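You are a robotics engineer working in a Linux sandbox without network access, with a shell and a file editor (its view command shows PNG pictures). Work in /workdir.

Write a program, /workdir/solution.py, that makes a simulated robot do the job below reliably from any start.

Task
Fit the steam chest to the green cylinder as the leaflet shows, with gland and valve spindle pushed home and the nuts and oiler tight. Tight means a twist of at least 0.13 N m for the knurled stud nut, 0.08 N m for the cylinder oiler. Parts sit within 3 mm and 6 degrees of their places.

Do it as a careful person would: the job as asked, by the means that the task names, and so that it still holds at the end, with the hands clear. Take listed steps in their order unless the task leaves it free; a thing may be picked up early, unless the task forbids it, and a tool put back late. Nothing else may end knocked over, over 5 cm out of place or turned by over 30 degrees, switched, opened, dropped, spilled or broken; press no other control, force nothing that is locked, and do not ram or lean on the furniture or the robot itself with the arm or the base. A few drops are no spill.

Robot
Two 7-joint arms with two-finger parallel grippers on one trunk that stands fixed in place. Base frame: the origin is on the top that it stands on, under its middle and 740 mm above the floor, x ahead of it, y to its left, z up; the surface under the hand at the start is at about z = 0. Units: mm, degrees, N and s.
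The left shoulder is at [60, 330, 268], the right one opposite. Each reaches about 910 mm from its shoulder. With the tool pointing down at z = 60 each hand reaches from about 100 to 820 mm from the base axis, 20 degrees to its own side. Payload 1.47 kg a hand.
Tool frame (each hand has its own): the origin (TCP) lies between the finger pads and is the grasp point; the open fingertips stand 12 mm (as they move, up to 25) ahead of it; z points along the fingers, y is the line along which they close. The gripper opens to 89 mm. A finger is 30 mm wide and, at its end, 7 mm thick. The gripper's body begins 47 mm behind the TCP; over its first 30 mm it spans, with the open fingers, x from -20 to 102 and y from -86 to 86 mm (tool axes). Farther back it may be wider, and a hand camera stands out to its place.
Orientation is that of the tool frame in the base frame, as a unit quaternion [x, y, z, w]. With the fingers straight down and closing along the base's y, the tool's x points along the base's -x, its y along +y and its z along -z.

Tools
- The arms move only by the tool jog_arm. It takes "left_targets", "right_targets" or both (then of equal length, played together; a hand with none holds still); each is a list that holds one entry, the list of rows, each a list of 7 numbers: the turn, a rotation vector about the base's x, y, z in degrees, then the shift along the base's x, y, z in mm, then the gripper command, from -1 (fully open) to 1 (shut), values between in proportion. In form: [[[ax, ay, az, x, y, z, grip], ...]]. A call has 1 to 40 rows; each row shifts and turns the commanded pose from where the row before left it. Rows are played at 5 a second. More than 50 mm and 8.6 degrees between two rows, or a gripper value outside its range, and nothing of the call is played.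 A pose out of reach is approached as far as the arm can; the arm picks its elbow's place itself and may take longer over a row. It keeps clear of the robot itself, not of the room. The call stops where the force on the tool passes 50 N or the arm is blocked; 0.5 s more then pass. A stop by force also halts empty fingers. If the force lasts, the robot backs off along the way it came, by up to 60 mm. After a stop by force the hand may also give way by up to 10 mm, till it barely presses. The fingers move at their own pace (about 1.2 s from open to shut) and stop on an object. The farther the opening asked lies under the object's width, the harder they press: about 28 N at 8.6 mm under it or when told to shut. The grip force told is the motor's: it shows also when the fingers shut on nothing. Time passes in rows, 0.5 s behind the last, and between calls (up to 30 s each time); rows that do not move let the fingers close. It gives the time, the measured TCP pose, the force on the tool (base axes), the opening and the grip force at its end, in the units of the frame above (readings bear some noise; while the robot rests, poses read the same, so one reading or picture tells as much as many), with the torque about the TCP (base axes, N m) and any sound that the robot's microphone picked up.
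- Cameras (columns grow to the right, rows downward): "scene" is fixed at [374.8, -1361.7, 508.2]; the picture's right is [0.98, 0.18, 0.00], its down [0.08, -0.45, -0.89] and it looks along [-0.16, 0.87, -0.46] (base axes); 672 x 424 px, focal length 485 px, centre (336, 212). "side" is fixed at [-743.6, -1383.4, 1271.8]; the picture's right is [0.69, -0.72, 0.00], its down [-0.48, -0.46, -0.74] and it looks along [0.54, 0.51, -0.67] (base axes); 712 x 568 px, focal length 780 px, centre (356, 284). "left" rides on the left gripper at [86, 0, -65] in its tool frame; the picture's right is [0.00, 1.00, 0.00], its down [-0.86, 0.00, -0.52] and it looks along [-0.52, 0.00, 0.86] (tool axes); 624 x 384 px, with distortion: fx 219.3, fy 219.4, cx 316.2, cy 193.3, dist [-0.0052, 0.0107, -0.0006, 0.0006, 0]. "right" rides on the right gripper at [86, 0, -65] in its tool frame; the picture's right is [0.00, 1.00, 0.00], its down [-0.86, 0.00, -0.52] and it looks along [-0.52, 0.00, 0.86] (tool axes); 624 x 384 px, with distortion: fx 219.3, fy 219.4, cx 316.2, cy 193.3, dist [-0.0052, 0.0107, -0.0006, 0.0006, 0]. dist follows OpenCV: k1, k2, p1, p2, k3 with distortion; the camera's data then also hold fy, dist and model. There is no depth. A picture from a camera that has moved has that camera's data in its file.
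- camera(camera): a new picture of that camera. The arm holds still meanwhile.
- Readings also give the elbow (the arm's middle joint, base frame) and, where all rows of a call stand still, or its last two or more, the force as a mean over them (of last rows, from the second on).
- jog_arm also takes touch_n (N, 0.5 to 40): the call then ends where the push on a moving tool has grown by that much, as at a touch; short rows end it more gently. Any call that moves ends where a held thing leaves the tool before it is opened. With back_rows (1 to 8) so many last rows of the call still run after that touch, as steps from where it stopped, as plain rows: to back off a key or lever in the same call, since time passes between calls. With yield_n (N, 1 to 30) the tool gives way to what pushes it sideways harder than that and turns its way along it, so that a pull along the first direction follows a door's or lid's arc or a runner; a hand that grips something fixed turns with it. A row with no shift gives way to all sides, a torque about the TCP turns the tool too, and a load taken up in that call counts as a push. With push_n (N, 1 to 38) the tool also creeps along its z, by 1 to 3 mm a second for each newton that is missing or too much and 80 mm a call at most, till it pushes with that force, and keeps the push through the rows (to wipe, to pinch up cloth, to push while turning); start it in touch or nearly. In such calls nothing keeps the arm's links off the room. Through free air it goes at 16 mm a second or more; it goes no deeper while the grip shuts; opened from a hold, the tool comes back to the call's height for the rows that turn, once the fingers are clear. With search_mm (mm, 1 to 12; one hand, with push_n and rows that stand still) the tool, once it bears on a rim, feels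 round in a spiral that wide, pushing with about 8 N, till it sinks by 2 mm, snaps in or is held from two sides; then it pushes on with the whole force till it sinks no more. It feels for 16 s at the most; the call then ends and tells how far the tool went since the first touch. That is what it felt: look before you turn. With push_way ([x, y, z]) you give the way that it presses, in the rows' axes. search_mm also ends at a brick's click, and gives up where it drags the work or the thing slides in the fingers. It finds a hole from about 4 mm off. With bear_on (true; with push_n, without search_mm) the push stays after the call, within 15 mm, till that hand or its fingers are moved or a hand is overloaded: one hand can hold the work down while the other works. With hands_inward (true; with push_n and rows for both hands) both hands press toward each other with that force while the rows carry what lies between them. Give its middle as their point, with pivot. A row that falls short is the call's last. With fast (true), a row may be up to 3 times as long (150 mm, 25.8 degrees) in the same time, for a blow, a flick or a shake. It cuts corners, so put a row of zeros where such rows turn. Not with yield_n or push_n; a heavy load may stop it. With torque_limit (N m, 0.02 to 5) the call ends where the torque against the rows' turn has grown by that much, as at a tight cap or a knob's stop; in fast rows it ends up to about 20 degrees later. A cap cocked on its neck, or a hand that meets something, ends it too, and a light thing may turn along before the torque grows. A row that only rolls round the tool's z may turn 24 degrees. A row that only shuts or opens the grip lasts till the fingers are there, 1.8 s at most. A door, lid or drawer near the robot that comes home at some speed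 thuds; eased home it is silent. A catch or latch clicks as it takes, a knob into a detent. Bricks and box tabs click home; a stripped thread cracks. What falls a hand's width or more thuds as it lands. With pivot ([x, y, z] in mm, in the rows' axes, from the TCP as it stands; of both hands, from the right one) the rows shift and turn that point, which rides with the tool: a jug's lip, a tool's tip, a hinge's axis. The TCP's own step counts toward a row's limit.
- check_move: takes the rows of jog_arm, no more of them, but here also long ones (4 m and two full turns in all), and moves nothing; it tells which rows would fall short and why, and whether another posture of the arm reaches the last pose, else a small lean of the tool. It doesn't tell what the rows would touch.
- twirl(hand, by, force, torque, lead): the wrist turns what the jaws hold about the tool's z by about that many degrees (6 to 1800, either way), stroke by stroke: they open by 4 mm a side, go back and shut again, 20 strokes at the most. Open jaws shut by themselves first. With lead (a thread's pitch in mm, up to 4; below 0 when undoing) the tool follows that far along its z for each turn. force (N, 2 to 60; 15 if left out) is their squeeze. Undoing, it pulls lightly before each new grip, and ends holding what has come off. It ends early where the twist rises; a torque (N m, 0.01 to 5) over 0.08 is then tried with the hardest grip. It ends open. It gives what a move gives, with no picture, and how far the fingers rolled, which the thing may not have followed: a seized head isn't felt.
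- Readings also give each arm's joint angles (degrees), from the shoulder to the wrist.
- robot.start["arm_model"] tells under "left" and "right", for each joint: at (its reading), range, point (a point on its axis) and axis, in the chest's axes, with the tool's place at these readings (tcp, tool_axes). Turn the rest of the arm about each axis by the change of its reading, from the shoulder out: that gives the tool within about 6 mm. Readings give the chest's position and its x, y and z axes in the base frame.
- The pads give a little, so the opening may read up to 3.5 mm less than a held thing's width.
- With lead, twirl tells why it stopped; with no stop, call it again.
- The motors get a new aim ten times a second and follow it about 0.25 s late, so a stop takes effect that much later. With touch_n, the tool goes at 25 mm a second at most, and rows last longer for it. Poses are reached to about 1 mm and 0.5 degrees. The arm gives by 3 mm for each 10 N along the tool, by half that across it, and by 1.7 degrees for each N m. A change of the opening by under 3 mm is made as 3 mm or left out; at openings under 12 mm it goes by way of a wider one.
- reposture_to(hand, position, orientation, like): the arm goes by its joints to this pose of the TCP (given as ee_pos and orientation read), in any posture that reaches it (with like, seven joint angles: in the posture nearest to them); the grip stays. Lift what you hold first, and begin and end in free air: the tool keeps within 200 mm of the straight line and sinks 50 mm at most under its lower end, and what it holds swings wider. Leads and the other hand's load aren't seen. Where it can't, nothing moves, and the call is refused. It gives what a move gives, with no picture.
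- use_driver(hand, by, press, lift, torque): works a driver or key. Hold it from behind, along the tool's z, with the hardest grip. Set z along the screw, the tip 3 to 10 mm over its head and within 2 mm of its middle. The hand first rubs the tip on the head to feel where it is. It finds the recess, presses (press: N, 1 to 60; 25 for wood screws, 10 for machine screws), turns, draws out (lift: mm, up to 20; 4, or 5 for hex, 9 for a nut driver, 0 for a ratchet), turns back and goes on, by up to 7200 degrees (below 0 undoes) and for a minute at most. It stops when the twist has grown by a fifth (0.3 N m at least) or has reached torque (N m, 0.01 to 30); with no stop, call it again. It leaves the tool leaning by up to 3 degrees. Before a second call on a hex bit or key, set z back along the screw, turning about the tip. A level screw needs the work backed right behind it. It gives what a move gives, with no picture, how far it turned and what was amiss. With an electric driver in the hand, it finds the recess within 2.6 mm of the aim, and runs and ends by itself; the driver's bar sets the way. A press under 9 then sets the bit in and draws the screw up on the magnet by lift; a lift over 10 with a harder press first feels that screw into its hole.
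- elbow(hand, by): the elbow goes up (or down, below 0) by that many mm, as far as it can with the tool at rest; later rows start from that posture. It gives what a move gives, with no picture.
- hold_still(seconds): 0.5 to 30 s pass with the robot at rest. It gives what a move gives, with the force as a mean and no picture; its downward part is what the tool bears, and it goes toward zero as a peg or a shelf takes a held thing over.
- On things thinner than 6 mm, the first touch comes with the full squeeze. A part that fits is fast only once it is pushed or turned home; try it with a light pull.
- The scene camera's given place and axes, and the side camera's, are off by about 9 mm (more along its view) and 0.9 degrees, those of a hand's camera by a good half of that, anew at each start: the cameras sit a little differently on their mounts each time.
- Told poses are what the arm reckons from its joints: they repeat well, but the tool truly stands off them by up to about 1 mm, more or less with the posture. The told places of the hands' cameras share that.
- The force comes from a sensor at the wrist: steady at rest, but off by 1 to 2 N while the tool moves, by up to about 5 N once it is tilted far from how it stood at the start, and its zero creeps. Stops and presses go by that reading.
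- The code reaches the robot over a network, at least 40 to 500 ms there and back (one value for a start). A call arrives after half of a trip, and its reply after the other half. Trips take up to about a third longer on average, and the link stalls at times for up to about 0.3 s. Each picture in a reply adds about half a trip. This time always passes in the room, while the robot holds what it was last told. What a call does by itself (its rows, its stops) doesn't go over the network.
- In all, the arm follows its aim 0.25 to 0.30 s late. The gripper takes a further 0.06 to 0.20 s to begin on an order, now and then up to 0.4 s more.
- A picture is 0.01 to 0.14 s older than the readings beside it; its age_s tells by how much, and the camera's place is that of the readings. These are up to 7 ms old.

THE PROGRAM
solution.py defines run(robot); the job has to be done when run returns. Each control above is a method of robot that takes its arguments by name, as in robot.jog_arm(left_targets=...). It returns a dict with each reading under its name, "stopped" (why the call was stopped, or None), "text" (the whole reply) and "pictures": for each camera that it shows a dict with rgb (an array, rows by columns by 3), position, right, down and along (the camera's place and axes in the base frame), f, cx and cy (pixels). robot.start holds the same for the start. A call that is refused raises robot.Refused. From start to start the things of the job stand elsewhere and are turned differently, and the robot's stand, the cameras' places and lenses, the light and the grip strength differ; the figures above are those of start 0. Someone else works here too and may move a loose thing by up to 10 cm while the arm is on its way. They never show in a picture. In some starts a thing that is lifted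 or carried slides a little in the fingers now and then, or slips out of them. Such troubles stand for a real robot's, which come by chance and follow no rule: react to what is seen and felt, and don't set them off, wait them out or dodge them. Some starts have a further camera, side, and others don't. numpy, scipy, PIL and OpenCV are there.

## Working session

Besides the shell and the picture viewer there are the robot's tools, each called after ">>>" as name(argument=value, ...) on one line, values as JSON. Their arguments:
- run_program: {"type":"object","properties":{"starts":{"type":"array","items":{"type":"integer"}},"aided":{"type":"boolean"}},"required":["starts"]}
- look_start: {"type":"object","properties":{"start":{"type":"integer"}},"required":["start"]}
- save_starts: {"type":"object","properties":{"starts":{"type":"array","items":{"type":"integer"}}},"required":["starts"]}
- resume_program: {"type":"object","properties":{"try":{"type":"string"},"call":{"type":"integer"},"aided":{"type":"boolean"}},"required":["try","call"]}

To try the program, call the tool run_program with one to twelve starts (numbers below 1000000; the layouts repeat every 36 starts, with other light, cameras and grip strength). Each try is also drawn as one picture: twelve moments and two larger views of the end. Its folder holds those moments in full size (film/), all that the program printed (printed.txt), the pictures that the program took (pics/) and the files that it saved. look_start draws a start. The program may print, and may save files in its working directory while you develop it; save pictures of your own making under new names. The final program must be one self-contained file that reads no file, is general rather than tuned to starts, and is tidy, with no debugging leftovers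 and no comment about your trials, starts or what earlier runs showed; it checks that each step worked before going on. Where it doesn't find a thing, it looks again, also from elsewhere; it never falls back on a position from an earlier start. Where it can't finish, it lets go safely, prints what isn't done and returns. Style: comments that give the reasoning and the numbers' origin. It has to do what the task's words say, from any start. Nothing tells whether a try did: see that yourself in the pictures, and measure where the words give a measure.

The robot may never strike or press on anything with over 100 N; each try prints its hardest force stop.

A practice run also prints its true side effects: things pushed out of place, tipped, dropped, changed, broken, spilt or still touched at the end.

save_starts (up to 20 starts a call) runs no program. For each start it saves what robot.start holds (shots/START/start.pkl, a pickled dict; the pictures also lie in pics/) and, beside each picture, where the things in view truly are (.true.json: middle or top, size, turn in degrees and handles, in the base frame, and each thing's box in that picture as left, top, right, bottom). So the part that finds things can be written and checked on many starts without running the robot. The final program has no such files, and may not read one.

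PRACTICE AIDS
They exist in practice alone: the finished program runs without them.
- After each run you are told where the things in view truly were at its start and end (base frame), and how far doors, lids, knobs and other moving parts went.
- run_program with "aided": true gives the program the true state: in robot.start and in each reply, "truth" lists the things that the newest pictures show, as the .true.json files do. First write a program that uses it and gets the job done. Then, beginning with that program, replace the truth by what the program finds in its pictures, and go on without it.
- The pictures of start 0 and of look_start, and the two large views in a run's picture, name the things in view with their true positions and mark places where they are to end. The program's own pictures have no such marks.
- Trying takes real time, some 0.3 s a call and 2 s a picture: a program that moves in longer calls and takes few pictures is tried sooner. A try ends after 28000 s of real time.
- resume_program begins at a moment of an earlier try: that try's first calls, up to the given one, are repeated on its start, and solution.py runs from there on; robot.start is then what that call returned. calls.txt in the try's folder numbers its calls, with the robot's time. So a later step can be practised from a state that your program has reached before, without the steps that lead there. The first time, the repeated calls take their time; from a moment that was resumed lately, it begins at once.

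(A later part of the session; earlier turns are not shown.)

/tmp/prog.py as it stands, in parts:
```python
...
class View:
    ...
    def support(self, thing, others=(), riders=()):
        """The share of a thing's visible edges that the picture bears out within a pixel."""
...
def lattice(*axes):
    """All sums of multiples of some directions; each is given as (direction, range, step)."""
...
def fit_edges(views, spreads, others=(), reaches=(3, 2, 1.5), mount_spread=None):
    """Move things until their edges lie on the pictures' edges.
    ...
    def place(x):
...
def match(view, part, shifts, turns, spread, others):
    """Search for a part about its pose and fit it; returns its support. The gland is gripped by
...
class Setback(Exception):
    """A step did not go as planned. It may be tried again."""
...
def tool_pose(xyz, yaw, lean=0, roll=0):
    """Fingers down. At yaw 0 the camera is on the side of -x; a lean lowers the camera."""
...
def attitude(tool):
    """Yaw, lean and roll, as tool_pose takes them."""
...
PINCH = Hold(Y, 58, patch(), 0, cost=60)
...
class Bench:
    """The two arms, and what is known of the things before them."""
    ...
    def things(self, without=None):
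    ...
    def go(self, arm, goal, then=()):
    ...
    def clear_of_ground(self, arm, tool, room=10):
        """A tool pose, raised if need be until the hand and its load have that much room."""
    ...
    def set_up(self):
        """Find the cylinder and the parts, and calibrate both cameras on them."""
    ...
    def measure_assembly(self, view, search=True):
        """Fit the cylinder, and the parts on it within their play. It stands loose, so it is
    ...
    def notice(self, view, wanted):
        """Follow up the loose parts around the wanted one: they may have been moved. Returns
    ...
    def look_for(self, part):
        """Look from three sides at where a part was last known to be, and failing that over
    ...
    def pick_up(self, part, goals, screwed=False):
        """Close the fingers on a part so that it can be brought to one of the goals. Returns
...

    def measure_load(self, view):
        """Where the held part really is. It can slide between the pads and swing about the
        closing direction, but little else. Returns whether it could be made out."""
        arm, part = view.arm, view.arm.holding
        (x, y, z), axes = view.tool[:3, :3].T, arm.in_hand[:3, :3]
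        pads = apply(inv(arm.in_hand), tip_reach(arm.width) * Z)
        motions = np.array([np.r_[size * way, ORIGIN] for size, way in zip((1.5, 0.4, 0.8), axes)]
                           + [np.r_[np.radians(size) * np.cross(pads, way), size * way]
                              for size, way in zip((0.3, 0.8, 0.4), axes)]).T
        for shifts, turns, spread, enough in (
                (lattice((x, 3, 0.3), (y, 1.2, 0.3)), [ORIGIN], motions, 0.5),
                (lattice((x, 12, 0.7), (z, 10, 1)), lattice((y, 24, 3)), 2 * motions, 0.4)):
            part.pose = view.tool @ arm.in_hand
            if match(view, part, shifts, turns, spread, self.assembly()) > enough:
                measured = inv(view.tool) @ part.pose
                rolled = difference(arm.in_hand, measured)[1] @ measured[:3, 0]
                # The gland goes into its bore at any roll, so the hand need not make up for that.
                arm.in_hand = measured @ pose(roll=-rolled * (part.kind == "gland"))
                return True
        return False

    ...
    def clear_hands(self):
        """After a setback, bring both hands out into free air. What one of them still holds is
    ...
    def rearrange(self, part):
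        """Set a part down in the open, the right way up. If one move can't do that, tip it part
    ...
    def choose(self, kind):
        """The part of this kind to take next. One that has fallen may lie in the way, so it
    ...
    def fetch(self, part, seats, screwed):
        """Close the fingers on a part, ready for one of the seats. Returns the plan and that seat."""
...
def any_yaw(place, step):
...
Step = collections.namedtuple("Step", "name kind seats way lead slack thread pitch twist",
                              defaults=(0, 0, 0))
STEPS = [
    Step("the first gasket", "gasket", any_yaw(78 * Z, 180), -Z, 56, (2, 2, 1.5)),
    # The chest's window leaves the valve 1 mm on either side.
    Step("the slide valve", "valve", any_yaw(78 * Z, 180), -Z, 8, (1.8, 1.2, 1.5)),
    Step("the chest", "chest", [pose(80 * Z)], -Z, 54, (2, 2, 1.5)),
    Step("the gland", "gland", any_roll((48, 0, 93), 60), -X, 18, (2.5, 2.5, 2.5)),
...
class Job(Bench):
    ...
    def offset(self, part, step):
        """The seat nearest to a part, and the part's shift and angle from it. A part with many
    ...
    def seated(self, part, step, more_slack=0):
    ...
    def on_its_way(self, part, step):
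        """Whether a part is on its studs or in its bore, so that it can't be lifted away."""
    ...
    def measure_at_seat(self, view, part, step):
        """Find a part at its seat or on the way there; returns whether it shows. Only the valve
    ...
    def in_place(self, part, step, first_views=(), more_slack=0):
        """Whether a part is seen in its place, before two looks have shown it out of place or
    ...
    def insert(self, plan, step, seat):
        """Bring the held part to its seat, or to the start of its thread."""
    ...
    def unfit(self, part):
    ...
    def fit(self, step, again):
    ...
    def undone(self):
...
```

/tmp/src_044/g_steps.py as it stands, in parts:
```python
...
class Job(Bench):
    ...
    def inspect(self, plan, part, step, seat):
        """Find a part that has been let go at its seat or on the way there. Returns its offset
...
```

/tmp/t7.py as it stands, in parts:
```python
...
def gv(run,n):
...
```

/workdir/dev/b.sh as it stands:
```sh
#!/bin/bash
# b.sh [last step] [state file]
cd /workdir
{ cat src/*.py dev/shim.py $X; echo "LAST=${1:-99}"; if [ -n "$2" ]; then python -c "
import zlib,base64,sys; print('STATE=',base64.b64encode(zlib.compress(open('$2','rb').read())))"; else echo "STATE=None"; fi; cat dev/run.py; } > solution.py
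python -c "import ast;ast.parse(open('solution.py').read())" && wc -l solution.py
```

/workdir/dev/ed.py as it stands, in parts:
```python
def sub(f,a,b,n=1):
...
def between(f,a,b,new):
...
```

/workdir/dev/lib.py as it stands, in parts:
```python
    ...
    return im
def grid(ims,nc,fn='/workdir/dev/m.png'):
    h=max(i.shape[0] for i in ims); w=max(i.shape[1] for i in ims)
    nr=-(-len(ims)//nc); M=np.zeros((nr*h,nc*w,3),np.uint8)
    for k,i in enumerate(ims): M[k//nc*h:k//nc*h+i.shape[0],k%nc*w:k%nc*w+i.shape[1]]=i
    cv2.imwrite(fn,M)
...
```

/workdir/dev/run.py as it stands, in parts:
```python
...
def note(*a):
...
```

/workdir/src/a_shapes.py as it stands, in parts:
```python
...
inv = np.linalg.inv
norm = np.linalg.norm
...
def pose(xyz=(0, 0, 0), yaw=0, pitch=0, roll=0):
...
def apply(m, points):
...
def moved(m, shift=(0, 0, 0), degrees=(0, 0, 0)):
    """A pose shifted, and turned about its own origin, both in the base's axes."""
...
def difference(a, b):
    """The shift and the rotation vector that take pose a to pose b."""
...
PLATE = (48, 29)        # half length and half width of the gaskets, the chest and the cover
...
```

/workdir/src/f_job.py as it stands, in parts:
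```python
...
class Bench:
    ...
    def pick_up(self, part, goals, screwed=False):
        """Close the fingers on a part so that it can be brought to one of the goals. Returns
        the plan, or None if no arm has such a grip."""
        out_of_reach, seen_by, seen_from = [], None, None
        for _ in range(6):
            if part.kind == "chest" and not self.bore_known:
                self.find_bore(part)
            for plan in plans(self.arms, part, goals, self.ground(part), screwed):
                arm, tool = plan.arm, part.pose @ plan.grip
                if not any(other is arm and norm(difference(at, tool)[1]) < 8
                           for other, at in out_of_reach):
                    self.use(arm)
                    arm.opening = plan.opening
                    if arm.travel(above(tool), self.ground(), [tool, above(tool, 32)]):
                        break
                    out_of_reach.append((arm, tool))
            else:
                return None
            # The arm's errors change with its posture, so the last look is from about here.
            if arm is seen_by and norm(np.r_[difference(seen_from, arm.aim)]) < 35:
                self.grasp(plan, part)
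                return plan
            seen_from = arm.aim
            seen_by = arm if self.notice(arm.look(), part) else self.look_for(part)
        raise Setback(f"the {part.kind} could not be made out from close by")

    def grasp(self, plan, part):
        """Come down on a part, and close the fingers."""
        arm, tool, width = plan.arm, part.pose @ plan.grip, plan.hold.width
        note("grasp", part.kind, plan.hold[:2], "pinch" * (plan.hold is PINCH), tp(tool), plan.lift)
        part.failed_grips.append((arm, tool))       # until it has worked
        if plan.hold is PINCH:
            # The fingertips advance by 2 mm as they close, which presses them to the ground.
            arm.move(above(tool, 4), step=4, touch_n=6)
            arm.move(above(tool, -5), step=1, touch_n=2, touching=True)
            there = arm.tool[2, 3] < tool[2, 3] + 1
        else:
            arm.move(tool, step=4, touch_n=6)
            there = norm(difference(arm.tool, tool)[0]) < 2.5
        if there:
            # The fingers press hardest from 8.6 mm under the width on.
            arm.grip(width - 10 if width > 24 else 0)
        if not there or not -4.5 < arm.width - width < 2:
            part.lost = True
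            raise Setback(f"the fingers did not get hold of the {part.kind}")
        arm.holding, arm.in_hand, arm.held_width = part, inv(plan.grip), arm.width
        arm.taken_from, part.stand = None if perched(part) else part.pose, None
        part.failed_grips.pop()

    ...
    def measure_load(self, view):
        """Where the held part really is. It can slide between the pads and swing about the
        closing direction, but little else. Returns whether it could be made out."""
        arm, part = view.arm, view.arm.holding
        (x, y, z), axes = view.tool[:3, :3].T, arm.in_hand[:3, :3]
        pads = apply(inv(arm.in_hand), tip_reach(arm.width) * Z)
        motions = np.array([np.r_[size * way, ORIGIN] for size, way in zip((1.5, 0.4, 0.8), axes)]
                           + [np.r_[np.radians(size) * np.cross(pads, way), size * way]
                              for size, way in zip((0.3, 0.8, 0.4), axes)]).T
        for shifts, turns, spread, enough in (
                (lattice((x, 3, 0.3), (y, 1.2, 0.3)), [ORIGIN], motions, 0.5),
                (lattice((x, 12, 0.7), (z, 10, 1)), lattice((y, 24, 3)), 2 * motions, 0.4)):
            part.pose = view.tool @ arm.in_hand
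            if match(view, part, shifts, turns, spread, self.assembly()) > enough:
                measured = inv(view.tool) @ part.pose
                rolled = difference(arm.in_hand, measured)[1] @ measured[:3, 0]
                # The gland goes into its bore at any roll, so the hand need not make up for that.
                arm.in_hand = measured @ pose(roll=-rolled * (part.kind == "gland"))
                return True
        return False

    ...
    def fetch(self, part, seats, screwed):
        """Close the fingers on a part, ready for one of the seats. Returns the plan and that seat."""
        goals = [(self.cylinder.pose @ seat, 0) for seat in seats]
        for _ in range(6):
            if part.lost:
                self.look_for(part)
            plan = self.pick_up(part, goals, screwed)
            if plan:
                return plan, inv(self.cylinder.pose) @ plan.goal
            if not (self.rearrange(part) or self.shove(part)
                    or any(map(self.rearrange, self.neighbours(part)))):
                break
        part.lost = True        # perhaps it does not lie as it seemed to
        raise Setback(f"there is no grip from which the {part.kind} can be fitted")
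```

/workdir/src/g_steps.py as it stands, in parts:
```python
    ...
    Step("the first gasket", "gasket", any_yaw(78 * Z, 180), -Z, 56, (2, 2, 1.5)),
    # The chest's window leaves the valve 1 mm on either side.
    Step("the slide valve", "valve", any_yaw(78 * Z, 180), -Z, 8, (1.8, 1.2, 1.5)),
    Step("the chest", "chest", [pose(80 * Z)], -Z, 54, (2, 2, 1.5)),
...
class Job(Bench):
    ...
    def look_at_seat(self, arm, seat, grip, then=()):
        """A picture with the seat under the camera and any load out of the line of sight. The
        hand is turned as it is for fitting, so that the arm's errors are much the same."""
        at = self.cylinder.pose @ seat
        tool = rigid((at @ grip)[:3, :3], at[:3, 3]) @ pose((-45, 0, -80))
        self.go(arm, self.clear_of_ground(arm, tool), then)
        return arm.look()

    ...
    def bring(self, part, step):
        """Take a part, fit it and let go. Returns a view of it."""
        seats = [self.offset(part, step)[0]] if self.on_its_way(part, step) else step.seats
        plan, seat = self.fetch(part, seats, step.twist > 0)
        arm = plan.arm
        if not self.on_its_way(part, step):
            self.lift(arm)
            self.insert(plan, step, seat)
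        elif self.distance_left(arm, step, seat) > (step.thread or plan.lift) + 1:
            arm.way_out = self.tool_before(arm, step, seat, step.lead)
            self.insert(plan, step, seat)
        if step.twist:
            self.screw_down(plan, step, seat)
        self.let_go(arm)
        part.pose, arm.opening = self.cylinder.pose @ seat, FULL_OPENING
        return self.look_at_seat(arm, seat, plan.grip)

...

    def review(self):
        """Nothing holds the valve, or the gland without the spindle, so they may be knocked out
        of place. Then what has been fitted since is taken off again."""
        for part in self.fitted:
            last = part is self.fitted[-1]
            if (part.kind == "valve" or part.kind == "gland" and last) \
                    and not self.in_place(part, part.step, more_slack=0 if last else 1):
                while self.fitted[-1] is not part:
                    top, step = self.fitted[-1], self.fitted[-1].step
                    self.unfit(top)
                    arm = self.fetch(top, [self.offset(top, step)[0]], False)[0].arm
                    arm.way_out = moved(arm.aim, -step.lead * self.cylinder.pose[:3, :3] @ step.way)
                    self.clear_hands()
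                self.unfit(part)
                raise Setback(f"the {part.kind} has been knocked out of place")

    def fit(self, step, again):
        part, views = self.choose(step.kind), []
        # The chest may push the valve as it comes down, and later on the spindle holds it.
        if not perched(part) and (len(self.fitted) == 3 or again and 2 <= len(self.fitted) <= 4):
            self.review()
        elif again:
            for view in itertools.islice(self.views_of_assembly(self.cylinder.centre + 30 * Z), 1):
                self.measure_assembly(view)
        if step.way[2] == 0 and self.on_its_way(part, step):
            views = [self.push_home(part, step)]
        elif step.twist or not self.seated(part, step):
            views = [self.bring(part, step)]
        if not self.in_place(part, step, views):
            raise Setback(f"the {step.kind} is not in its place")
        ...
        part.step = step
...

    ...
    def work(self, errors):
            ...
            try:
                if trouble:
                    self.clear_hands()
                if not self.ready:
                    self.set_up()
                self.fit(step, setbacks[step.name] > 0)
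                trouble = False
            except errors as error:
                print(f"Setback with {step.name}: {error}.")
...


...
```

```bash
cd /workdir; tail -n 6 /tmp/mo0.txt /tmp/mo1.txt | cut -c1-130; cat > /tmp/t8.py <<'E'
import sys,re; sys.path.insert(0,'/tmp')
from t7 import *
cases=[]
for f in sorted(glob.glob('/workdir/runs/0[45]*/log.txt')):
    run=f.split('/')[-2]
    if run<'045': continue
    for l in open(f):
        m=re.match(r'(\d+) camera',l)
        if m: cam=int(m[1])
        if '# seated valve' in l: cases.append((run,cam))
for run,n in cases:
    try: v,j=gv(run,n)
    except Exception as e: continue
    g=[t for t in j.parts+j.fitted if t.kind=='valve'][0]
    nt=note
    import lib; lib.note=lambda *a:None
    j.measure_assembly(v); seat=j.offset(g,STEPS[1])[0]; x,y,z=j.cylinder.pose[:3,:3].T; others=j.things()
    g.pose=j.cylinder.pose@seat
    e0=match(v,g,lattice((x,18,.5),(y,5,.5)),lattice((z,6,2)),[1,1,.3,.3,.3,1.5],others); s0=j.offset(g,STEPS[1]); 
    fit_edges([v],{g:np.array([[1,0,0,0,0,0],[0,1,0,0,0,0],[0,0,.7,0,0,0],[0,0,0,3,0,0],[0,0,0,0,.3,0],[0,0,0,0,0,1.5]]).T},others,reaches=(2,1.5,1.5))
    d=difference(seat,inv(j.cylinder.pose)@g.pose)
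    print(run,n,len(j.fitted),'yaw',round(attitude(v.tool)[0]),s0[1],round(s0[2],1),round(e0,2),'| free',d[0],d[1],round(v.support(g,others),2))
E
python /tmp/t8.py 2>&1 | cut -c1-150
```

```text
==> /tmp/mo0.txt <==
051_start4 [208, 211, 214] chest 6s 
   old  None  
   new (array([348.77, -95.92,   5.58, 148.78,  -0.01,  11.12]), array([0.99, 0.51, 0.  ]))
051_start4 [267, 270, 273] chest 7s 
   old  None  
   new (array([349.63, -94.06,   5.25, 149.5 ,   0.04,  10.67]), array([1.  , 0.53, 0.  ]))

==> /tmp/mo1.txt <==
051_start4 [199, 202, 205] chest 8s 
   old  ( ([349.57, -96.04, 5.26, 148.67, 0.17, 10.58]),  ([1. , 0.54, 0. ]), True)  
   new (array([349.54, -96.03,   5.23, 148.67,   0.13,  10.6 ]), array([1.  , 0.59, 0.  ]))
051_start4 [258, 261, 264] chest 6s 
   old  None  
   new (array([350.06, -94.21,   5.02, -30.59,  -0.07, -10.3 ]), array([1.  , 0.45, 0.  ]))
045_start0 105 1 yaw -180 [ 2.98 -0.2   0.12] 0.4 0.83 | free [ 3.   -1.05  0.71] [-2.84  0.02 -0.05] 1.0
045_start0 108 1 yaw 45 [ 3.36 -0.85  0.01] 0.5 0.82 | free [ 3.48 -0.7   0.26] [ 0.81 -0.03 -0.63] 0.82
045_start0 132 1 yaw -90 [-0.86  1.69  0.16] 0.5 0.85 | free [-0.99  2.5   1.11] [ 2.29 -0.09 -0.34] 0.94
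045_start0 135 1 yaw 45 [-0.82  1.65  0.07] 1.8 0.74 | free [-0.59  2.79  0.93] [4.49 0.03 0.56] 0.9
045_start0 158 1 yaw -90 [-0.62  0.43  0.16] 0.2 0.89 | free [-0.66  0.77  0.55] [ 0.98 -0.12  0.32] 0.89
045_start0 278 4 yaw 45 [-0.48  0.34  0.02] 0.1 0.93 | free [-0.26  0.4   0.24] [ 0.72  0.09 -0.07] 0.87
045_start0 345 5 yaw 45 [-0.68 -0.05  0.02] 0.7 0.88 | free [-0.72 -0.24  0.1 ] [-0.56  0.12  0.15] 0.88
045_start12 98 1 yaw 90 [-0.98 -0.51  0.2 ] 0.6 0.94 | free [-0.81 -0.76  0.81] [-0.68  0.04 -0.28] 0.94
045_start12 498 4 yaw -179 [-5.96  0.58  0.03] 0.3 1.0 | free [-5.98  0.44  0.19] [-0.98  0.03  0.39] 0.97
045_start12 501 4 yaw 136 [-5.69  0.5   0.07] 0.2 0.97 | free [-5.67  0.25  0.29] [-1.22  0.08  0.38] 0.91
045_start12 547 3 yaw 179 [-5.45  0.67 -0.02] 0.4 1.0 | free [-5.46  0.62  0.12] [-0.66  0.03  0.57] 1.0
045_start12 550 3 yaw 135 [-5.56  0.7   0.03] 0.3 1.0 | free [-5.48  0.44  0.25] [-1.36  0.09  0.48] 0.93
045_start12 599 1 yaw 90 [-0.02 -0.39  0.12] 0.7 0.89 | free [ 0.07 -0.31  0.47] [ 0.29  0.1  -0.69] 0.89
045_start12 630 3 yaw 180 [-0.14  0.23  0.02] 0.3 0.97 | free [-0.2   0.2   0.13] [-0.52  0.   -0.28] 1.0
045_start12 633 3 yaw -180 [-0.19  0.11 -0.04] 0.6 0.97 | free [-0.22  0.12  0.02] [-0.26  0.05 -0.15] 1.0
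045_start12 636 3 yaw -180 [-0.18  0.2  -0.04] 0.1 0.97 | free [-0.24  0.2   0.02] [-0.31  0.03  0.08] 1.0
045_start12 639 3 yaw 180 [-0.06  0.14 -0.03] 0.1 0.97 | free [-0.08  0.16  0.05] [-0.28  0.   -0.03] 1.0
045_start12 642 3 yaw 180 [-0.05  0.26 -0.03] 0.2 1.0 | free [-0.06  0.31  0.08] [-0.32  0.01  0.23] 1.0
045_start12 645 3 yaw -180 [-0.01  0.29  0.01] 0.2 1.0 | free [-0.02  0.26  0.15] [-0.6   0.01  0.31] 1.0
045_start12 648 3 yaw -180 [-0.07  0.23  0.04] 0.2 1.0 | free [-0.08  0.27  0.11] [-0.04 -0.    0.23] 1.0
045_start12 651 3 yaw 180 [-0.12  0.25  0.01] 0.1 1.0 | free [-0.14  0.2   0.11] [-0.54  0.01  0.15] 1.0
045_start13 93 1 yaw 90 [-0.8  -0.7   0.09] 0.6 0.92 | free [-0.82 -0.71  0.41] [-0.03  0.   -0.49] 0.94
045_start13 122 2 yaw 0 [-0.53 -0.81  0.08] 0.4 0.96 | free [-0.53 -0.69  0.29] [ 0.83  0.01 -0.39] 0.96
045_start13 244 4 yaw 90 [-0.2  -0.63  0.08] 0.7 0.79 | free [-0.13 -0.8   0.38] [-0.5   0.14 -0.76] 0.79
045_start13 293 4 yaw 91 [-0.52 -0.53  0.07] 0.7 0.76 | free [-0.49 -0.78  0.38] [-0.73  0.14 -0.85] 0.75
045_start13 349 4 yaw 90 [-0.3  -0.52  0.05] 0.7 0.85 | free [-0.28 -0.76  0.28] [-0.73  0.16 -0.85] 0.82
045_start13 406 4 yaw 90 [-0.82 -0.64  0.04] 0.9 0.82 | free [-0.72 -0.74  0.21] [-0.35  0.17 -1.07] 0.8
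045_start13 458 4 yaw 91 [-0.32 -0.57  0.04] 0.2 0.8 | free [-0.2  -0.68  0.25] [-0.33  0.14 -0.24] 0.83
045_start13 513 4 yaw 91 [-0.24 -0.69  0.06] 0.8 0.8 | free [-0.2  -0.93  0.21] [-0.74  0.13 -0.89] 0.8
045_start13 568 4 yaw 91 [-0.37 -0.51  0.04] 0.7 0.84 | free [-0.33 -0.75  0.24] [-0.73  0.16 -0.76] 0.85
045_start13 620 4 yaw 90 [-0.   -0.52  0.05] 0.3 0.87 | free [ 0.1  -0.65  0.24] [-0.42  0.11 -0.28] 0.93
045_start13 679 4 yaw 90 [-0.58 -0.56  0.05] 0.5 0.85 | free [-0.54 -0.87  0.28] [-0.93  0.13 -0.51] 0.84
045_start13 750 5 yaw 90 [ 0.19 -0.35 -0.01] 0.5 0.78 | free [ 0.28 -0.6   0.1 ] [-0.84  0.16 -0.45] 0.76
045_start14 98 1 yaw 89 [1.41 0.11 0.15] 0.6 0.91 | free [1.52 0.32 0.62] [ 0.55 -0.09 -0.41] 0.92
045_start14 101 1 yaw 0 [1.32 0.17 0.07] 0.6 0.93 | free [1.35 0.35 0.41] [1.33 0.04 0.12] 0.93
045_start14 122 1 yaw 180 [-1.52  1.19  0.1 ] 0.5 0.95 | free [-1.5   0.51  0.77] [-2.34  0.01 -0.48] 0.88
045_start14 125 1 yaw 0 [-1.32  0.72  0.05] 0.2 0.93 | free [-1.33  0.81  0.26] [ 0.79 -0.   -0.17] 0.95
045_start14 146 1 yaw 0 [0.03 0.42 0.12] 0.1 0.96 | free [0.01 0.42 0.52] [ 0.46 -0.01  0.11] 0.95
045_start15 100 1 yaw 90 [2.14 1.13 0.13] 0.1 0.97 | free [2.27 1.22 0.43] [ 0.33 -0.08 -0.02] 0.95
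045_start15 103 1 yaw 180 [1.9  1.49 0.07] 0.3 1.0 | free [1.87 0.97 0.56] [-2.66  0.01 -0.01] 1.0
045_start15 124 1 yaw -180 [-0.96  0.01  0.12] 0.5 0.96 | free [-0.96 -0.06  0.74] [-1.15 -0.01 -0.44] 0.97
045_start15 260 2 yaw 180 [-1.01  0.29  0.08] 0.3 1.0 | free [-1.02 -0.21  0.45] [-2.17  0.08 -0.23] 1.0
045_start20 127 1 yaw 0 [1.22 0.76 0.07] 0.4 0.95 | free [1.22 0.99 0.36] [ 1.07 -0.01 -0.33] 0.91
045_start3 108 1 yaw 180 [-0.89 -1.01  0.13] 0.4 0.8 | free [-0.9  -1.82  0.89] [-3.12 -0.01 -0.22] 1.0
045_start3 111 1 yaw 90 [-0.53 -1.05  0.1 ] 0.4 0.86 | free [-0.38 -0.97  0.36] [0.2  0.14 0.51] 0.88
045_start3 137 1 yaw -90 [-2.61  1.02  0.2 ] 0.1 0.88 | free [-2.77  1.05  0.95] [ 0.08 -0.05  0.01] 0.88
045_start3 140 1 yaw 90 [-2.08  1.07  0.1 ] 0.3 0.89 | free [-1.96  1.02  0.34] [-0.19  0.13 -0.44] 0.91
045_start3 164 1 yaw -90 [-1.15  0.85  0.14] 0.2 0.8 | free [-1.21  1.03  0.53] [ 0.57 -0.18 -0.04] 0.83
045_start3 217 2 yaw 90 [-0.68  1.06  0.03] 0.9 0.91 | free [-0.75  1.23  0.24] [ 0.44  0.12 -1.09] 0.94
045_start3 220 2 yaw 135 [-0.62  1.27  0.08] 1.2 0.79 | free [-0.74  0.33  0.58] [-3.1   0.01 -0.7 ] 0.9
045_start3 244 1 yaw 90 [3.   1.19 0.12] 0.3 0.86 | free [3.07 1.46 0.49] [ 0.87  0.07 -0.57] 0.89
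045_start3 247 1 yaw 90 [3.42 1.23 0.06] 0.4 0.88 | free [3.26 1.37 0.38] [ 0.4   0.15 -0.59] 0.91
045_start3 272 1 yaw -90 [-3.09 -0.53  0.12] 0.2 0.86 | free [-3.19 -0.4   0.52] [ 0.43 -0.13  0.24] 0.88
045_start3 275 1 yaw 90 [-2.09 -0.64  0.11] 0.3 0.89 | free [-1.94 -0.81  0.41] [-0.42 -0.01 -0.23] 0.89
045_start3 299 1 yaw 90 [1.36 1.29 0.19] 0.5 0.76 | free [1.48 2.01 0.81] [2.01 0.05 0.3 ] 0.8
045_start3 302 1 yaw 90 [1.42 1.31 0.01] 0.7 0.84 | free [1.18 2.04 0.07] [2.18 0.08 0.62] 0.9
045_start3 326 1 yaw -90 [-3.5  -0.36  0.18] 0.1 0.85 | free [-3.62 -0.52  0.71] [-0.43 -0.15  0.09] 0.85
045_start3 329 1 yaw 90 [-2.76 -0.07  0.05] 0.4 0.89 | free [-2.26 -0.04  0.35] [ 0.12 -0.   -0.42] 0.88
045_start3 355 1 yaw 90 [1.34 0.07 0.14] 0.1 0.83 | free [1.45 0.36 0.61] [ 0.82 -0.03 -0.3 ] 0.88
045_start3 358 1 yaw 90 [1.8  0.02 0.04] 0.4 0.91 | free [1.67 0.08 0.21] [ 0.15  0.11 -0.42] 0.94
045_start3 382 1 yaw -90 [-2.34  0.25  0.18] 0.5 0.86 | free [-2.49  0.08  0.79] [-0.41 -0.12 -0.13] 0.88
045_start3 385 1 yaw 90 [-1.86  0.24  0.16] 0.3 0.92 | free [-1.67  0.07  0.52] [-0.62  0.15 -0.12] 0.94
045_start3 408 1 yaw -90 [ 0.15 -0.22  0.19] 0.1 0.86 | free [ 0.02 -0.19  0.78] [ 0.12 -0.16  0.11] 0.88
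045_start3 411 2 yaw 90 [ 0.88 -0.25  0.07] 0.2 0.91 | free [ 0.78 -0.39  0.29] [-0.45  0.11  0.21] 0.91
045_start3 479 3 yaw 90 [ 0.68 -0.25  0.02] 0.1 0.74 | free [ 0.76 -0.44  0.14] [-0.5   0.13  0.15] 0.74
045_start3 482 3 yaw 90 [ 0.34 -0.35  0.02] 0.1 0.72 | free [ 0.62 -0.56  0.12] [-0.54  0.16 -0.01] 0.72
045_start3 485 3 yaw 90 [ 0.23 -0.4   0.07] 0.2 0.74 | free [ 0.25 -0.53  0.35] [-0.37  0.13 -0.1 ] 0.72
045_start3 488 3 yaw 90 [ 0.32 -0.33  0.01] 0.1 0.7 | free [ 0.52 -0.44  0.09] [-0.34  0.16 -0.09] 0.7
045_start3 491 3 yaw 90 [ 0.28 -0.43  0.02] 0.9 0.74 | free [ 0.59 -0.74  0.05] [-0.87  0.15  0.13] 0.74
045_start3 494 3 yaw 90 [ 0.36 -0.33  0.01] 0.3 0.76 | free [ 0.57 -0.48  0.07] [-0.33  0.16 -0.39] 0.76
045_start3 497 3 yaw 90 [ 0.51 -0.39 -0.01] 0.2 0.76 | free [ 0.8  -0.56  0.02] [-0.47  0.16 -0.22] 0.72
045_start3 500 3 yaw 90 [ 0.54 -0.39  0.03] 0.6 0.76 | free [ 0.69 -0.55  0.07] [-0.42  0.13 -0.22] 0.76
045_start3 503 3 yaw 90 [ 0.41 -0.33 -0.01] 0.2 0.74 | free [ 0.73 -0.53 -0.04] [-0.55  0.16  0.19] 0.72
045_start41 97 1 yaw 90 [1.62 1.01 0.09] 0.5 0.89 | free [1.79 1.29 0.38] [ 0.88  0.17 -0.33] 0.91
045_start41 100 1 yaw 0 [1.7  1.01 0.04] 0.2 0.91 | free [1.7  1.29 0.22] [ 1.49 -0.03  0.31] 0.91
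045_start41 124 1 yaw -180 [-1.04  1.32  0.09] 0.7 0.95 | free [-1.02  0.72  0.59] [-2.14  0.02 -0.2 ] 0.96
045_start41 127 1 yaw 0 [-0.67  0.88  0.05] 0.2 0.93 | free [-0.68  1.38  0.33] [ 1.97 -0.01 -0.1 ] 0.93
045_start44 102 1 yaw 0 [0.97 0.04 0.11] 0.2 0.87 | free [0.99 0.54 0.51] [ 1.66 -0.05  0.2 ] 0.82
045_start44 216 5 yaw 0 [ 1.12  0.61 -0.02] 1.6 1.0 | free [1.16 1.11 0.42] [2.8  0.05 1.17] 1.0
045_start5 118 1 yaw 90 [-0.34  1.12  0.15] 0.3 0.86 | free [-0.21  1.39  0.63] [ 0.76 -0.06 -0.52] 0.86
045_start5 121 1 yaw 0 [-0.32  1.05  0.09] 0.1 0.96 | free [-0.31  1.22  0.36] [1.15 0.01 0.02] 1.0
045_start5 145 1 yaw 0 [-0.49  0.1   0.08] 0.1 0.95 | free [-0.5   0.21  0.23] [0.48 0.01 0.01] 0.8
045_start5 336 4 yaw 100 [-0.28  0.06  0.01] 0.4 0.86 | free [-0.21  0.03  0.09] [-0.11  0.13 -0.45] 0.86
045_start5 366 3 yaw 98 [-0.59 -0.01 -0.  ] 0.8 0.88 | free [-0.51  0.05  0.08] [ 0.21  0.13 -0.52] 0.88
045_start5 369 3 yaw 100 [-0.63 -0.06  0.02] 0.1 0.88 | free [-0.61 -0.16  0.07] [-0.3   0.12 -0.02] 0.88
045_start5 372 3 yaw 101 [-0.58 -0.17  0.  ] 0.3 0.86 | free [-0.63 -0.32  0.01] [-0.42  0.12 -0.37] 0.86
045_start5 375 3 yaw 100 [-0.62 -0.1   0.02] 0.3 0.86 | free [-0.59 -0.21  0.1 ] [-0.36  0.13 -0.25] 0.84
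045_start5 378 3 yaw 101 [-0.56 -0.02  0.02] 0.2 0.91 | free [-0.54  0.07  0.09] [ 0.26  0.12 -0.24] 0.91
045_start5 381 3 yaw 101 [-0.59 -0.31 -0.  ] 0.4 0.84 | free [-0.64 -0.47 -0.01] [-0.41  0.11 -0.49] 0.84
045_start5 384 3 yaw 101 [-0.59 -0.31 -0.  ] 0.4 0.86 | free [-0.64 -0.45 -0.01] [-0.37  0.11 -0.53] 0.86
045_start5 387 3 yaw 100 [-0.56 -0.16  0.03] 0.5 0.86 | free [-0.53 -0.46  0.17] [-0.86  0.13 -0.69] 0.88
045_start5 390 3 yaw 100 [-0.67 -0.22 -0.01] 0.1 0.82 | free [-0.64 -0.31  0.03] [-0.22  0.13 -0.25] 0.88
045_start8 101 1 yaw -180 [1.59 0.17 0.09] 0.3 1.0 | free [ 1.59 -0.32  0.32] [-1.63 -0.04 -0.39] 1.0
045_start8 104 1 yaw 0 [ 1.76 -0.19  0.09] 0.1 0.98 | free [1.74 0.23 0.39] [ 1.77 -0.01  0.05] 1.0
045_start8 126 1 yaw -180 [-1.14 -0.17  0.09] 0.2 0.98 | free [-1.13 -0.85  0.56] [-2.35  0.03  0.06] 1.0
045_start8 182 3 yaw 0 [-1.14 -0.24  0.07] 1.0 1.0 | free [-1.04 -0.07  0.32] [ 1.26 -0.05 -0.37] 1.0
045_start8 251 5 yaw 0 [-0.82 -0.12  0.04] 0.1 1.0 | free [-0.76  0.12  0.32] [ 1.61 -0.01  0.28] 1.0
050_start3 111 1 yaw -180 [-0.12  1.86  0.15] 0.2 0.88 | free [-0.05  2.06  0.79] [-0.   -0.    0.12] 0.98
050_start3 114 1 yaw 90 [-0.36  2.1   0.06] 2.2 0.77 | free [-0.4   2.47  0.22] [1.2  0.02 1.91] 0.79
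050_start3 146 1 yaw 90 [1.51 1.27 0.17] 0.2 0.76 | free [1.66 2.26 0.95] [ 2.59  0.08 -0.14] 0.85
050_start3 149 1 yaw 90 [1.19 1.23 0.05] 0.6 0.88 | free [1.17 1.93 0.31] [1.8  0.11 0.47] 0.9
050_start3 155 1 yaw 90 [0.91 1.46 0.04] 0.1 0.86 | free [0.96 1.98 0.21] [ 1.44  0.08 -0.16] 0.89
050_start3 158 1 yaw 135 [1.24 0.91 0.14] 0.1 0.88 | free [1.36 0.79 0.51] [-0.89  0.05  0.12] 0.87
050_start3 193 3 yaw 90 [1.65 0.12 0.04] 0.2 0.7 | free [1.76 0.06 0.23] [-0.2   0.16  0.24] 0.7
050_start9 103 1 yaw 89 [0.32 0.41 0.22] 1.2 0.8 | free [0.43 0.49 0.78] [ 0.2   0.01 -1.2 ] 0.8
050_start9 136 3 yaw -1 [-0.12  0.4   0.03] 1.2 0.97 | free [0.1  0.39 0.21] [ 0.57 -0.04 -0.74] 1.0
051_start10 159 1 yaw 90 [0.54 0.32 0.16] 0.6 0.8 | free [0.63 0.68 0.59] [ 1.06  0.02 -0.83] 0.8
051_start10 257 3 yaw 90 [2.4  0.53 0.04] 0.3 0.87 | free [2.26 0.28 0.09] [-0.68  0.09  0.47] 0.87
051_start19 197 1 yaw 91 [0.43 1.5  0.15] 0.5 0.92 | free [0.56 1.79 0.54] [ 0.95 -0.18 -0.81] 0.91
051_start19 200 1 yaw 0 [0.33 1.41 0.05] 0.1 0.93 | free [0.29 1.68 0.3 ] [ 1.32 -0.01  0.18] 0.93
051_start19 238 1 yaw 90 [-2.09  1.46  0.16] 0.2 0.89 | free [-1.99  1.78  0.57] [ 0.92 -0.14 -0.35] 0.89
051_start19 241 1 yaw 90 [-2.02  1.52  0.09] 0.3 0.95 | free [-1.95  1.61  0.32] [ 0.19  0.13 -0.44] 0.95
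051_start19 278 1 yaw -90 [ 2.22 -0.14  0.16] 0.2 0.91 | free [2.08 0.14 0.77] [0.84 0.1  0.39] 0.91
051_start19 281 1 yaw 90 [ 2.81 -0.21  0.08] 0.6 0.95 | free [ 2.94 -0.34  0.35] [-0.47  0.03 -0.64] 0.95
051_start19 317 1 yaw -90 [2.16 1.2  0.1 ] 0.5 0.89 | free [2.08 1.26 0.41] [ 0.26 -0.03  0.32] 0.89
051_start19 320 1 yaw 90 [2.4  1.42 0.03] 0.1 0.95 | free [2.52 1.54 0.2 ] [ 0.35  0.06 -0.14] 0.95
051_start27 176 1 yaw 180 [0.14 1.11 0.09] 0.1 0.95 | free [0.14 1.58 0.25] [-0.13  0.01  0.09] 0.95
051_start27 211 2 yaw 90 [ 0.17  0.81 -0.03] 0.1 0.95 | free [0.25 0.98 0.04] [ 0.54  0.12 -0.17] 0.95
051_start27 246 3 yaw 90 [-0.2   0.71 -0.04] 0.2 0.93 | free [-0.26  0.63 -0.12] [-0.2   0.13 -0.24] 0.93
051_start4 182 1 yaw -179 [-0.58 -2.02  0.18] 0.2 0.77 | free [-0.64 -1.81  1.05] [-2.48  0.01 -0.01] 0.98
051_start4 185 1 yaw 90 [-0.84 -0.82  0.08] 1.6 0.88 | free [-0.69 -1.43  0.43] [-1.72  0.04 -1.17] 0.89
051_start4 236 2 yaw 90 [-0.89 -0.8   0.04] 1.0 0.88 | free [-0.74 -1.52  0.37] [-1.95  0.07 -1.51] 0.92
051_start4 295 2 yaw 90 [-0.9  -0.7   0.03] 1.5 0.86 | free [-0.71 -1.36  0.27] [-1.83  0.06 -1.04] 0.9
```

```bash
cd /workdir; cat > /tmp/t8.py <<'E'
import sys,re; sys.path.insert(0,'/tmp')
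from t7 import *
import lib, inspect
lib.note=lambda *a:None
num=r'[-+]?\d+\.?\d*(?:e-?\d+)?'
cases=[]
for f in sorted(glob.glob('/workdir/runs/0[45]*/log.txt')):
    run=f.split('/')[-2]
    if run<'045': continue
    st=None
    for l in open(f):
        m=re.match(r'(\d+) camera',l)
        if m:
            cam=int(m[1])
            if st is None: last=cam
            elif 'rel' in st: st['after']=cam; cases.append(st); st=None; last=cam
            else: st['cams'].append(cam)
        if '# grasp valve' in l: st=dict(run=run,cams=[],before=last)
        if 'SETBACK' in l: st=None
        m=re.match(r'\d+ \d+s jog_a . \d+ (?:\{.*\})? ?\[([^\]]*)\] e .* w ([\d.]+)',l)
        if m and st is not None:
            t=[float(x) for x in m[1].split()]; T=tool_pose(t[:3],*t[3:]); w=float(m[2])
            if 'grasp' not in st and w<31: st['grasp']=T
            elif 'grasp' in st and 'rel' not in st:
                if w>33: st['rel']=st['prev']
            st['prev']=T
srcm=inspect.getsource(Bench.measure_load)
import textwrap
def variant(z,p):
    d={}; exec(textwrap.dedent(srcm).replace('(1.5, 0.4, 0.8)',f'(1.5, 0.4, {z})').replace('(0.3, 0.8, 0.4)',f'(0.3, {p}, 0.4)'),lib.__dict__,d); return d['measure_load']
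VS=[variant(.8,.8),variant(.3,.8),variant(.15,.3)]
R=[]
for c in cases:
    if len(c['cams'])!=2: continue
    run=c['run']; va,ja=gv(run,c['after']); g=[t for t in ja.parts if t.kind=='valve'][0]
    ja.measure_assembly(va); ja.measure_at_seat(va,g,STEPS[1]); rel=inv(ja.cylinder.pose)@g.pose
    v0,j0=gv(run,c['cams'][0]); planned=v0.arm.in_hand.copy(); before=[t for t in gv(run,c['before'])[1].parts if t.kind=='valve'][0]
    j0.measure_assembly(v0); v1,j1=gv(run,c['cams'][1]); j1.cylinder.pose=j0.cylinder.pose; j1.fitted=j0.fitted; j1.measure_assembly(v1,False)
    true=(inv(c['rel'])@j1.cylinder.pose@rel)[:3,3]; true0=(inv(c['rel'])@j0.cylinder.pose@rel)[:3,3]
    vb,jb=gv(run,c['before']); gb=[t for t in jb.parts if t.kind=='valve'][0]; gb.lost=False; jb.notice(vb,gb); land=(inv(c['grasp'])@gb.pose)[:3,3]*(1,0,1)
    out=[planned[:3,3]-true, land-true]
    for f in VS:
        h=planned.copy(); h[:3,3]=land; v0.arm.in_hand=h; f(j0,v0); v1.arm.in_hand=v0.arm.in_hand; f(j1,v1); out.append(v1.arm.in_hand[:3,3]-true)
    R.append(out); print(run,c['cams'],'XY'[int(abs(planned[1,1])>.5)],'perched'*int(gb.pose[2,3]>50),*[str(o.round(1)) for o in out],flush=True)
R=np.array(R); ok=np.abs(R[:,1]).max(1)<4; print(ok.sum(),len(R)); print(R[ok].mean(0)); print(np.sqrt((R[ok]**2).mean(0)))
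E
python /tmp/t8.py 2>&1 | cut -c1-150
```

```text
050_start3 [93, 96] X  [-0.4  0.5 -2.5] [-0.2  0.5 -2.2] [-0.3  0.8 -2.5] [-0.5  0.8 -2.3] [-0.3  0.8 -2.2]
050_start3 [129, 135] Y perched [ 0.6  1.  -0.7] [0. 1. 0.] [-1.2  0.7 -1.6] [-2.2  1.1  0. ] [-2.   1.1  0. ]
050_start9 [88, 94] Y  [-0.3 -0.   0.7] [-0.6 -0.   0.4] [ 1.   0.6 -0.3] [0.5 0.4 0.2] [0.7 0.1 0.3]
051_start10 [140, 144] Y  [-0.2  0.9 -0.5] [-0.8  0.9  0.2] [-0.7  0.2 -0.2] [-0.9  0.2  0. ] [-0.8  0.2  0.1]
051_start19 [176, 180] Y  [ 1.5  1.  -0.8] [ 0.2  1.  -0.6] [-0.   2.2 -1.3] [-0.5  2.2 -0.8] [-0.3  2.2 -0.7]
051_start19 [217, 223] Y perched [ 1.  -1.  -0.6] [ 0.2 -1.  -0.2] [ 0.5 -1.7 -0.8] [ 0.2 -1.8 -0.4] [ 0.3 -1.8 -0.3]
051_start19 [256, 262] Y perched [ 2.4  0.6 -0.8] [ 1.3  0.6 -0.5] [ 1.8  0.2 -0.8] [ 1.7  0.2 -0.7] [ 1.4  0.2 -0.6]
051_start19 [296, 302] Y perched [-0.2  0.7 -1. ] [ 0.9  0.7 -0.4] [ 1.8  0.1 -1. ] [ 1.4  0.1 -0.7] [ 1.1  0.1 -0.5]
051_start27 [158, 164] X  [ 0.1 -0.4  1. ] [-0.1 -0.4  2. ] [-1.6 -0.1  0.7] [-2.5 -0.7  1.7] [-2.8 -0.4  1.9]
051_start4 [163, 169] X  [-1.8  1.1 -0.9] [-1.6  1.1 -0.1] [-0.5  1.7 -1.5] [-1.   1.5 -0.3] [-1.2  1.5 -0.1]
10 10
[[ 0.26  0.43 -0.61]
 [-0.06  0.43 -0.15]
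 [ 0.08  0.46 -0.93]
 [-0.38  0.41 -0.33]
 [-0.38  0.41 -0.2 ]]
[[1.13 0.8  1.1 ]
 [0.77 0.8  0.99]
 [1.11 1.1  1.25]
 [1.37 1.14 0.99]
 [1.34 1.11 0.99]]
```

```bash
cd /workdir; cat > /tmp/e6.py <<'E'
import sys; sys.path.insert(0,'/workdir/dev')
from ed import *
sub(F,'''        goals = [(self.cylinder.pose @ seat, 0) for seat in seats]
        for _ in range(6):
            if part.lost:
                self.look_for(part)
            plan = self.pick_up(part, goals, screwed)
            if plan:
                return plan, inv(self.cylinder.pose) @ plan.goal
''','''        for _ in range(6):
            if part.lost:
                self.look_for(part)
            cylinder = self.cylinder.pose       # as it is known now; it may be measured anew
            plan = self.pick_up(part, [(cylinder @ seat, 0) for seat in seats], screwed)
            if plan:
                return plan, inv(cylinder) @ plan.goal
''')
sub(F,'''        arm.holding, arm.in_hand, arm.held_width = part, inv(plan.grip), arm.width
''','''        # The fingers centre it between them; along the pads, it is where the hand came to stop.
        off = apply(inv(arm.tool), tool[:3, 3]) * (1, 0, plan.hold is not PINCH)
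        arm.holding, arm.in_hand, arm.held_width = part, moved(inv(plan.grip), off), arm.width
''')
sub(F,'''                rolled = difference(arm.in_hand, measured)[1] @ measured[:3, 0]
                # The gland goes into its bore at any roll, so the hand need not make up for that.
                arm.in_hand = measured @ pose(roll=-rolled * (part.kind == "gland"))
                return True
''','''                shift, degrees = difference(arm.in_hand, measured)
                if part.kind == "gland":        # it goes into its bore at any roll
                    arm.in_hand = measured @ pose(roll=-degrees @ measured[:3, 0])
                elif part.kind != "valve" or norm(shift) > 2.5 or norm(degrees) > 3:
                    # The valve's distance shows poorly: unless it has slid, the grip tells more.
                    arm.in_hand = measured
                return True
''')
sub(G,'''    # The chest's window leaves the valve 1 mm on either side.
    Step("the slide valve", "valve", any_yaw(78 * Z, 180), -Z, 8, (1.8, 1.2, 1.5)),''','''    # The chest's window leaves the valve 1 mm on either side, and the chest has 0.7 mm of play.
    Step("the slide valve", "valve", any_yaw(78 * Z, 180), -Z, 8, (1.9, 1.6, 1.5)),''')
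sub(G,'''        seats = [self.offset(part, step)[0]] if self.on_its_way(part, step) else step.seats
        plan, seat = self.fetch(part, seats, step.twist > 0)
''','''        near = self.on_its_way(part, step) or self.seated(part, step, more_slack=5)
        plan, seat = self.fetch(part, [self.offset(part, step)[0]] if near else step.seats,
                                step.twist > 0)
''')
sub(G,'''        self.go(arm, self.clear_of_ground(arm, tool), then)
''','''        if arm.holding and arm.holding.kind == "gland":     # it could fall into the open chest
            out = self.cylinder.pose[:3, 0]
            tool = moved(tool, max(0, 75 - (tool - self.cylinder.pose)[:3, 3] @ out) * out)
        self.go(arm, self.clear_of_ground(arm, tool), then)
''')
between(G,'    def review(self):','    def fit(self','''    def take_off(self, part):
        """Take the last part off the assembly again, and set it down."""
        step = part.step
        self.unfit(part)
        arm = self.fetch(part, [self.offset(part, step)[0]], False)[0].arm
        arm.way_out = moved(arm.aim, -step.lead * self.cylinder.pose[:3, :3] @ step.way)
        self.clear_hands()

    def review(self):
        """Nothing holds the valve, or the gland without the spindle, so they may be knocked out
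        of place. Then what has been fitted since is taken off again."""
        for part in self.fitted:
            last = part is self.fitted[-1]
            if (part.kind == "valve" or part.kind == "gland" and last) \\
                    and not self.in_place(part, part.step, more_slack=0.3 if last else 0.8):
                while self.fitted[-1] is not part:
                    self.take_off(self.fitted[-1])
                self.unfit(part)
                raise Setback(f"the {part.kind} has been knocked out of place")

    def dig_out(self):
        """The gland is small enough to fall into the open chest, where the fingers can't follow.
        Then the chest comes off again, and the valve too if need be."""
        while 0 < len(self.fitted) < 4 and any(part.kind == "gland" for part in self.parts):
            gland = self.choose("gland")
            x, y, z = apply(inv(self.cylinder.pose), gland.centre)
            if abs(x) > 40 or abs(y) > PLATE[1] or z < 70 or self.rearrange(gland):
                return
            if len(self.fitted) == 1:
                raise Setback("the gland lies between the studs, out of the fingers' reach")
            self.take_off(self.fitted[-1])
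            gland.lost = True

''')
sub(G,'''                if trouble:
                    self.clear_hands()
                if not self.ready:
                    self.set_up()
                self.fit(step, setbacks[step.name] > 0)
''','''                if trouble:
                    self.clear_hands()
                    self.dig_out()
                if not self.ready:
                    self.set_up()
                self.fit(self.undone()[0], trouble)
''')
E
python /tmp/e6.py; ls runs/051_start10/s04* runs/051_start27/s04*; grep -n "PLATE =" src/a_shapes.py; sed -n 1,80p src/a_shapes.py
```

```text
runs/051_start10/s04_254.pkl
runs/051_start10/s04_268.pkl
runs/051_start10/s04_280.pkl
runs/051_start10/s04_292.pkl
runs/051_start10/s04_311.pkl
runs/051_start27/s04_243.pkl
runs/051_start27/s04_274.pkl
runs/051_start27/s04_286.pkl
runs/051_start27/s04_298.pkl
runs/051_start27/s04_310.pkl
236:PLATE = (48, 29)        # half length and half width of the gaskets, the chest and the cover
"""Fit the steam chest to the green cylinder, as the leaflet shows.

Leaflet order: gasket, slide valve, chest (bore on the piston rod's side), gland, valve
spindle, second gasket, cover, four nuts, oiler.

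Everything is found with the two hand cameras. Colour proposes where a part lies; its edges,
matched to a model of the part, give its pose. Units are mm, degrees, N and N m.
"""
import collections
import functools
import heapq
import itertools

import cv2
import numpy as np
from scipy.ndimage import map_coordinates
from scipy.spatial import ConvexHull
from scipy.spatial.transform import Rotation

# ------------------------------------------------------------------------------------------
# Poses, as 4 x 4 matrices
# ------------------------------------------------------------------------------------------
X, Y, Z = np.eye(3)
ORIGIN = np.zeros(3)
inv = np.linalg.inv
norm = np.linalg.norm


def rigid(rotation, xyz):
    m = np.eye(4)
    m[:3, :3], m[:3, 3] = rotation, xyz
    return m


def turn(degrees):
    """The rotation matrix of a rotation vector."""
    return cv2.Rodrigues(np.radians(np.asarray(degrees, float)))[0]


def pose(xyz=(0, 0, 0), yaw=0, pitch=0, roll=0):
    return rigid(turn(yaw * Z) @ turn(pitch * Y) @ turn(roll * X), xyz)


def apply(m, points):
    return np.asarray(points, float) @ m[:3, :3].T + m[:3, 3]


def moved(m, shift=(0, 0, 0), degrees=(0, 0, 0)):
    """A pose shifted, and turned about its own origin, both in the base's axes."""
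    return rigid(turn(degrees) @ m[:3, :3], m[:3, 3] + shift)


def difference(a, b):
    """The shift and the rotation vector that take pose a to pose b."""
    rotation = Rotation.from_matrix(b[:3, :3] @ a[:3, :3].T)
    return b[:3, 3] - a[:3, 3], rotation.as_rotvec(degrees=True)


def angle_between(a, b):
    return np.degrees(np.arccos(np.clip(a @ b / (norm(a) * norm(b)), -1, 1)))


def heading(vector):
    return np.degrees(np.arctan2(vector[1], vector[0]))


def wrap(degrees):
    return (degrees + 180) % 360 - 180


def unit(vectors):
    return vectors / np.maximum(norm(vectors, axis=-1, keepdims=True), 1e-9)


# ------------------------------------------------------------------------------------------
# Shapes
# ------------------------------------------------------------------------------------------
COLOURS = [None, "green", "steel", "brass", "copper", "bronze", "wood"]
DIRECTIONS = Rotation.random(200, random_state=0).apply(Z)
```

```bash
cd /workdir; cat > dev/x9.py <<'E'
_w=Job.work
def _work(job,errors):
    try: job.clear_hands(); job.dig_out()
    except errors as e: note('SETBACK',e)
    _w(job,errors)
Job.work=_work
E
X=dev/x9.py dev/b.sh 5 runs/051_start10/s04_311.pkl; sed -n 305,314p runs/051_start10/calls.txt | cut -c1-100
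```

```text
2554 solution.py
305 650.5 s check_move
306 654.3 s jog_arm
307 654.6 s camera
308 661.6 s check_move
309 662.6 s jog_arm
310 666.2 s jog_arm
311 667.9 s jog_arm
312 669.3 s jog_arm
313 670.8 s jog_arm
314 672.2 s jog_arm
```

>>> resume_program(try="051_start10", call=311)

```text
start 10: the program ran to its end; ended at 1170 s after 260 calls; force stops 0; side effects: none; picture: runs/052_start10/film.png
truly, at the start (base frame, mm): copper gasket middle [246.0, 115.0, 21.0], turned -103.0 degrees; steam chest middle [94.0, -129.0, 13.0], turned 149.0 degrees; slide valve middle [335.0, 192.0, 11.0], turned 86.0 degrees; brass gland middle [459.0, -164.0, 10.0], turned 163.0 degrees; valve spindle middle [197.0, -420.0, 25.0], turned -81.0 degrees; copper gasket middle [340.0, 93.0, 21.0], turned -103.0 degrees; chest cover middle [266.0, -42.0, 13.0], turned 79.0 degrees; cylinder oiler middle [87.0, -498.0, 12.0], turned 95.0 degrees; knurled stud nut middle [355.0, -351.0, 6.0], turned -154.0 degrees; knurled stud nut middle [383.0, -281.0, 6.0], turned 103.0 degrees; knurled stud nut middle [308.0, -351.0, 6.0], turned 85.0 degrees; knurled stud nut middle [274.0, -412.0, 6.0], turned -4.0 degrees; gasket rack middle [293.0, 104.0, 10.0], turned -103.0 degrees; green cylinder middle [296.0, -204.0, 65.0], turned -90.0 degrees; leaflet middle [604.0, -152.0, 133.0], turned -92.0 degrees; spindle rest middle [197.0, -423.0, 14.0], turned -81.0 degrees
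truly, at the end (base frame, mm): copper gasket middle [246.0, 115.0, 21.0], turned -103.0 degrees; steam chest middle [295.0, -184.0, 93.0], turned -90.0 degrees; slide valve middle [295.0, -184.0, 89.0], turned -90.0 degrees; brass gland middle [296.0, -235.0, 92.0], turned -90.0 degrees; valve spindle middle [197.0, -420.0, 25.0], turned -81.0 degrees; copper gasket middle [296.0, -186.0, 79.0], turned 90.0 degrees; chest cover middle [266.0, -42.0, 13.0], turned 79.0 degrees; cylinder oiler middle [87.0, -498.0, 12.0], turned 95.0 degrees; knurled stud nut middle [355.0, -351.0, 6.0], turned -154.0 degrees; knurled stud nut middle [383.0, -281.0, 6.0], turned 103.0 degrees; knurled stud nut middle [308.0, -351.0, 6.0], turned 85.0 degrees; knurled stud nut middle [274.0, -412.0, 6.0], turned -4.0 degrees; green cylinder middle [295.0, -204.0, 65.0], turned -90.0 degrees; spindle rest middle [197.0, -423.0, 14.0], turned -81.0 degrees; leaflet middle [604.0, -152.0, 133.0], turned -92.0 degrees; gasket rack middle [293.0, 104.0, 10.0], turned -103.0 degrees
Setback with the chest: the chest catches on its way in.
1170 s; real 457 cpu 47
```

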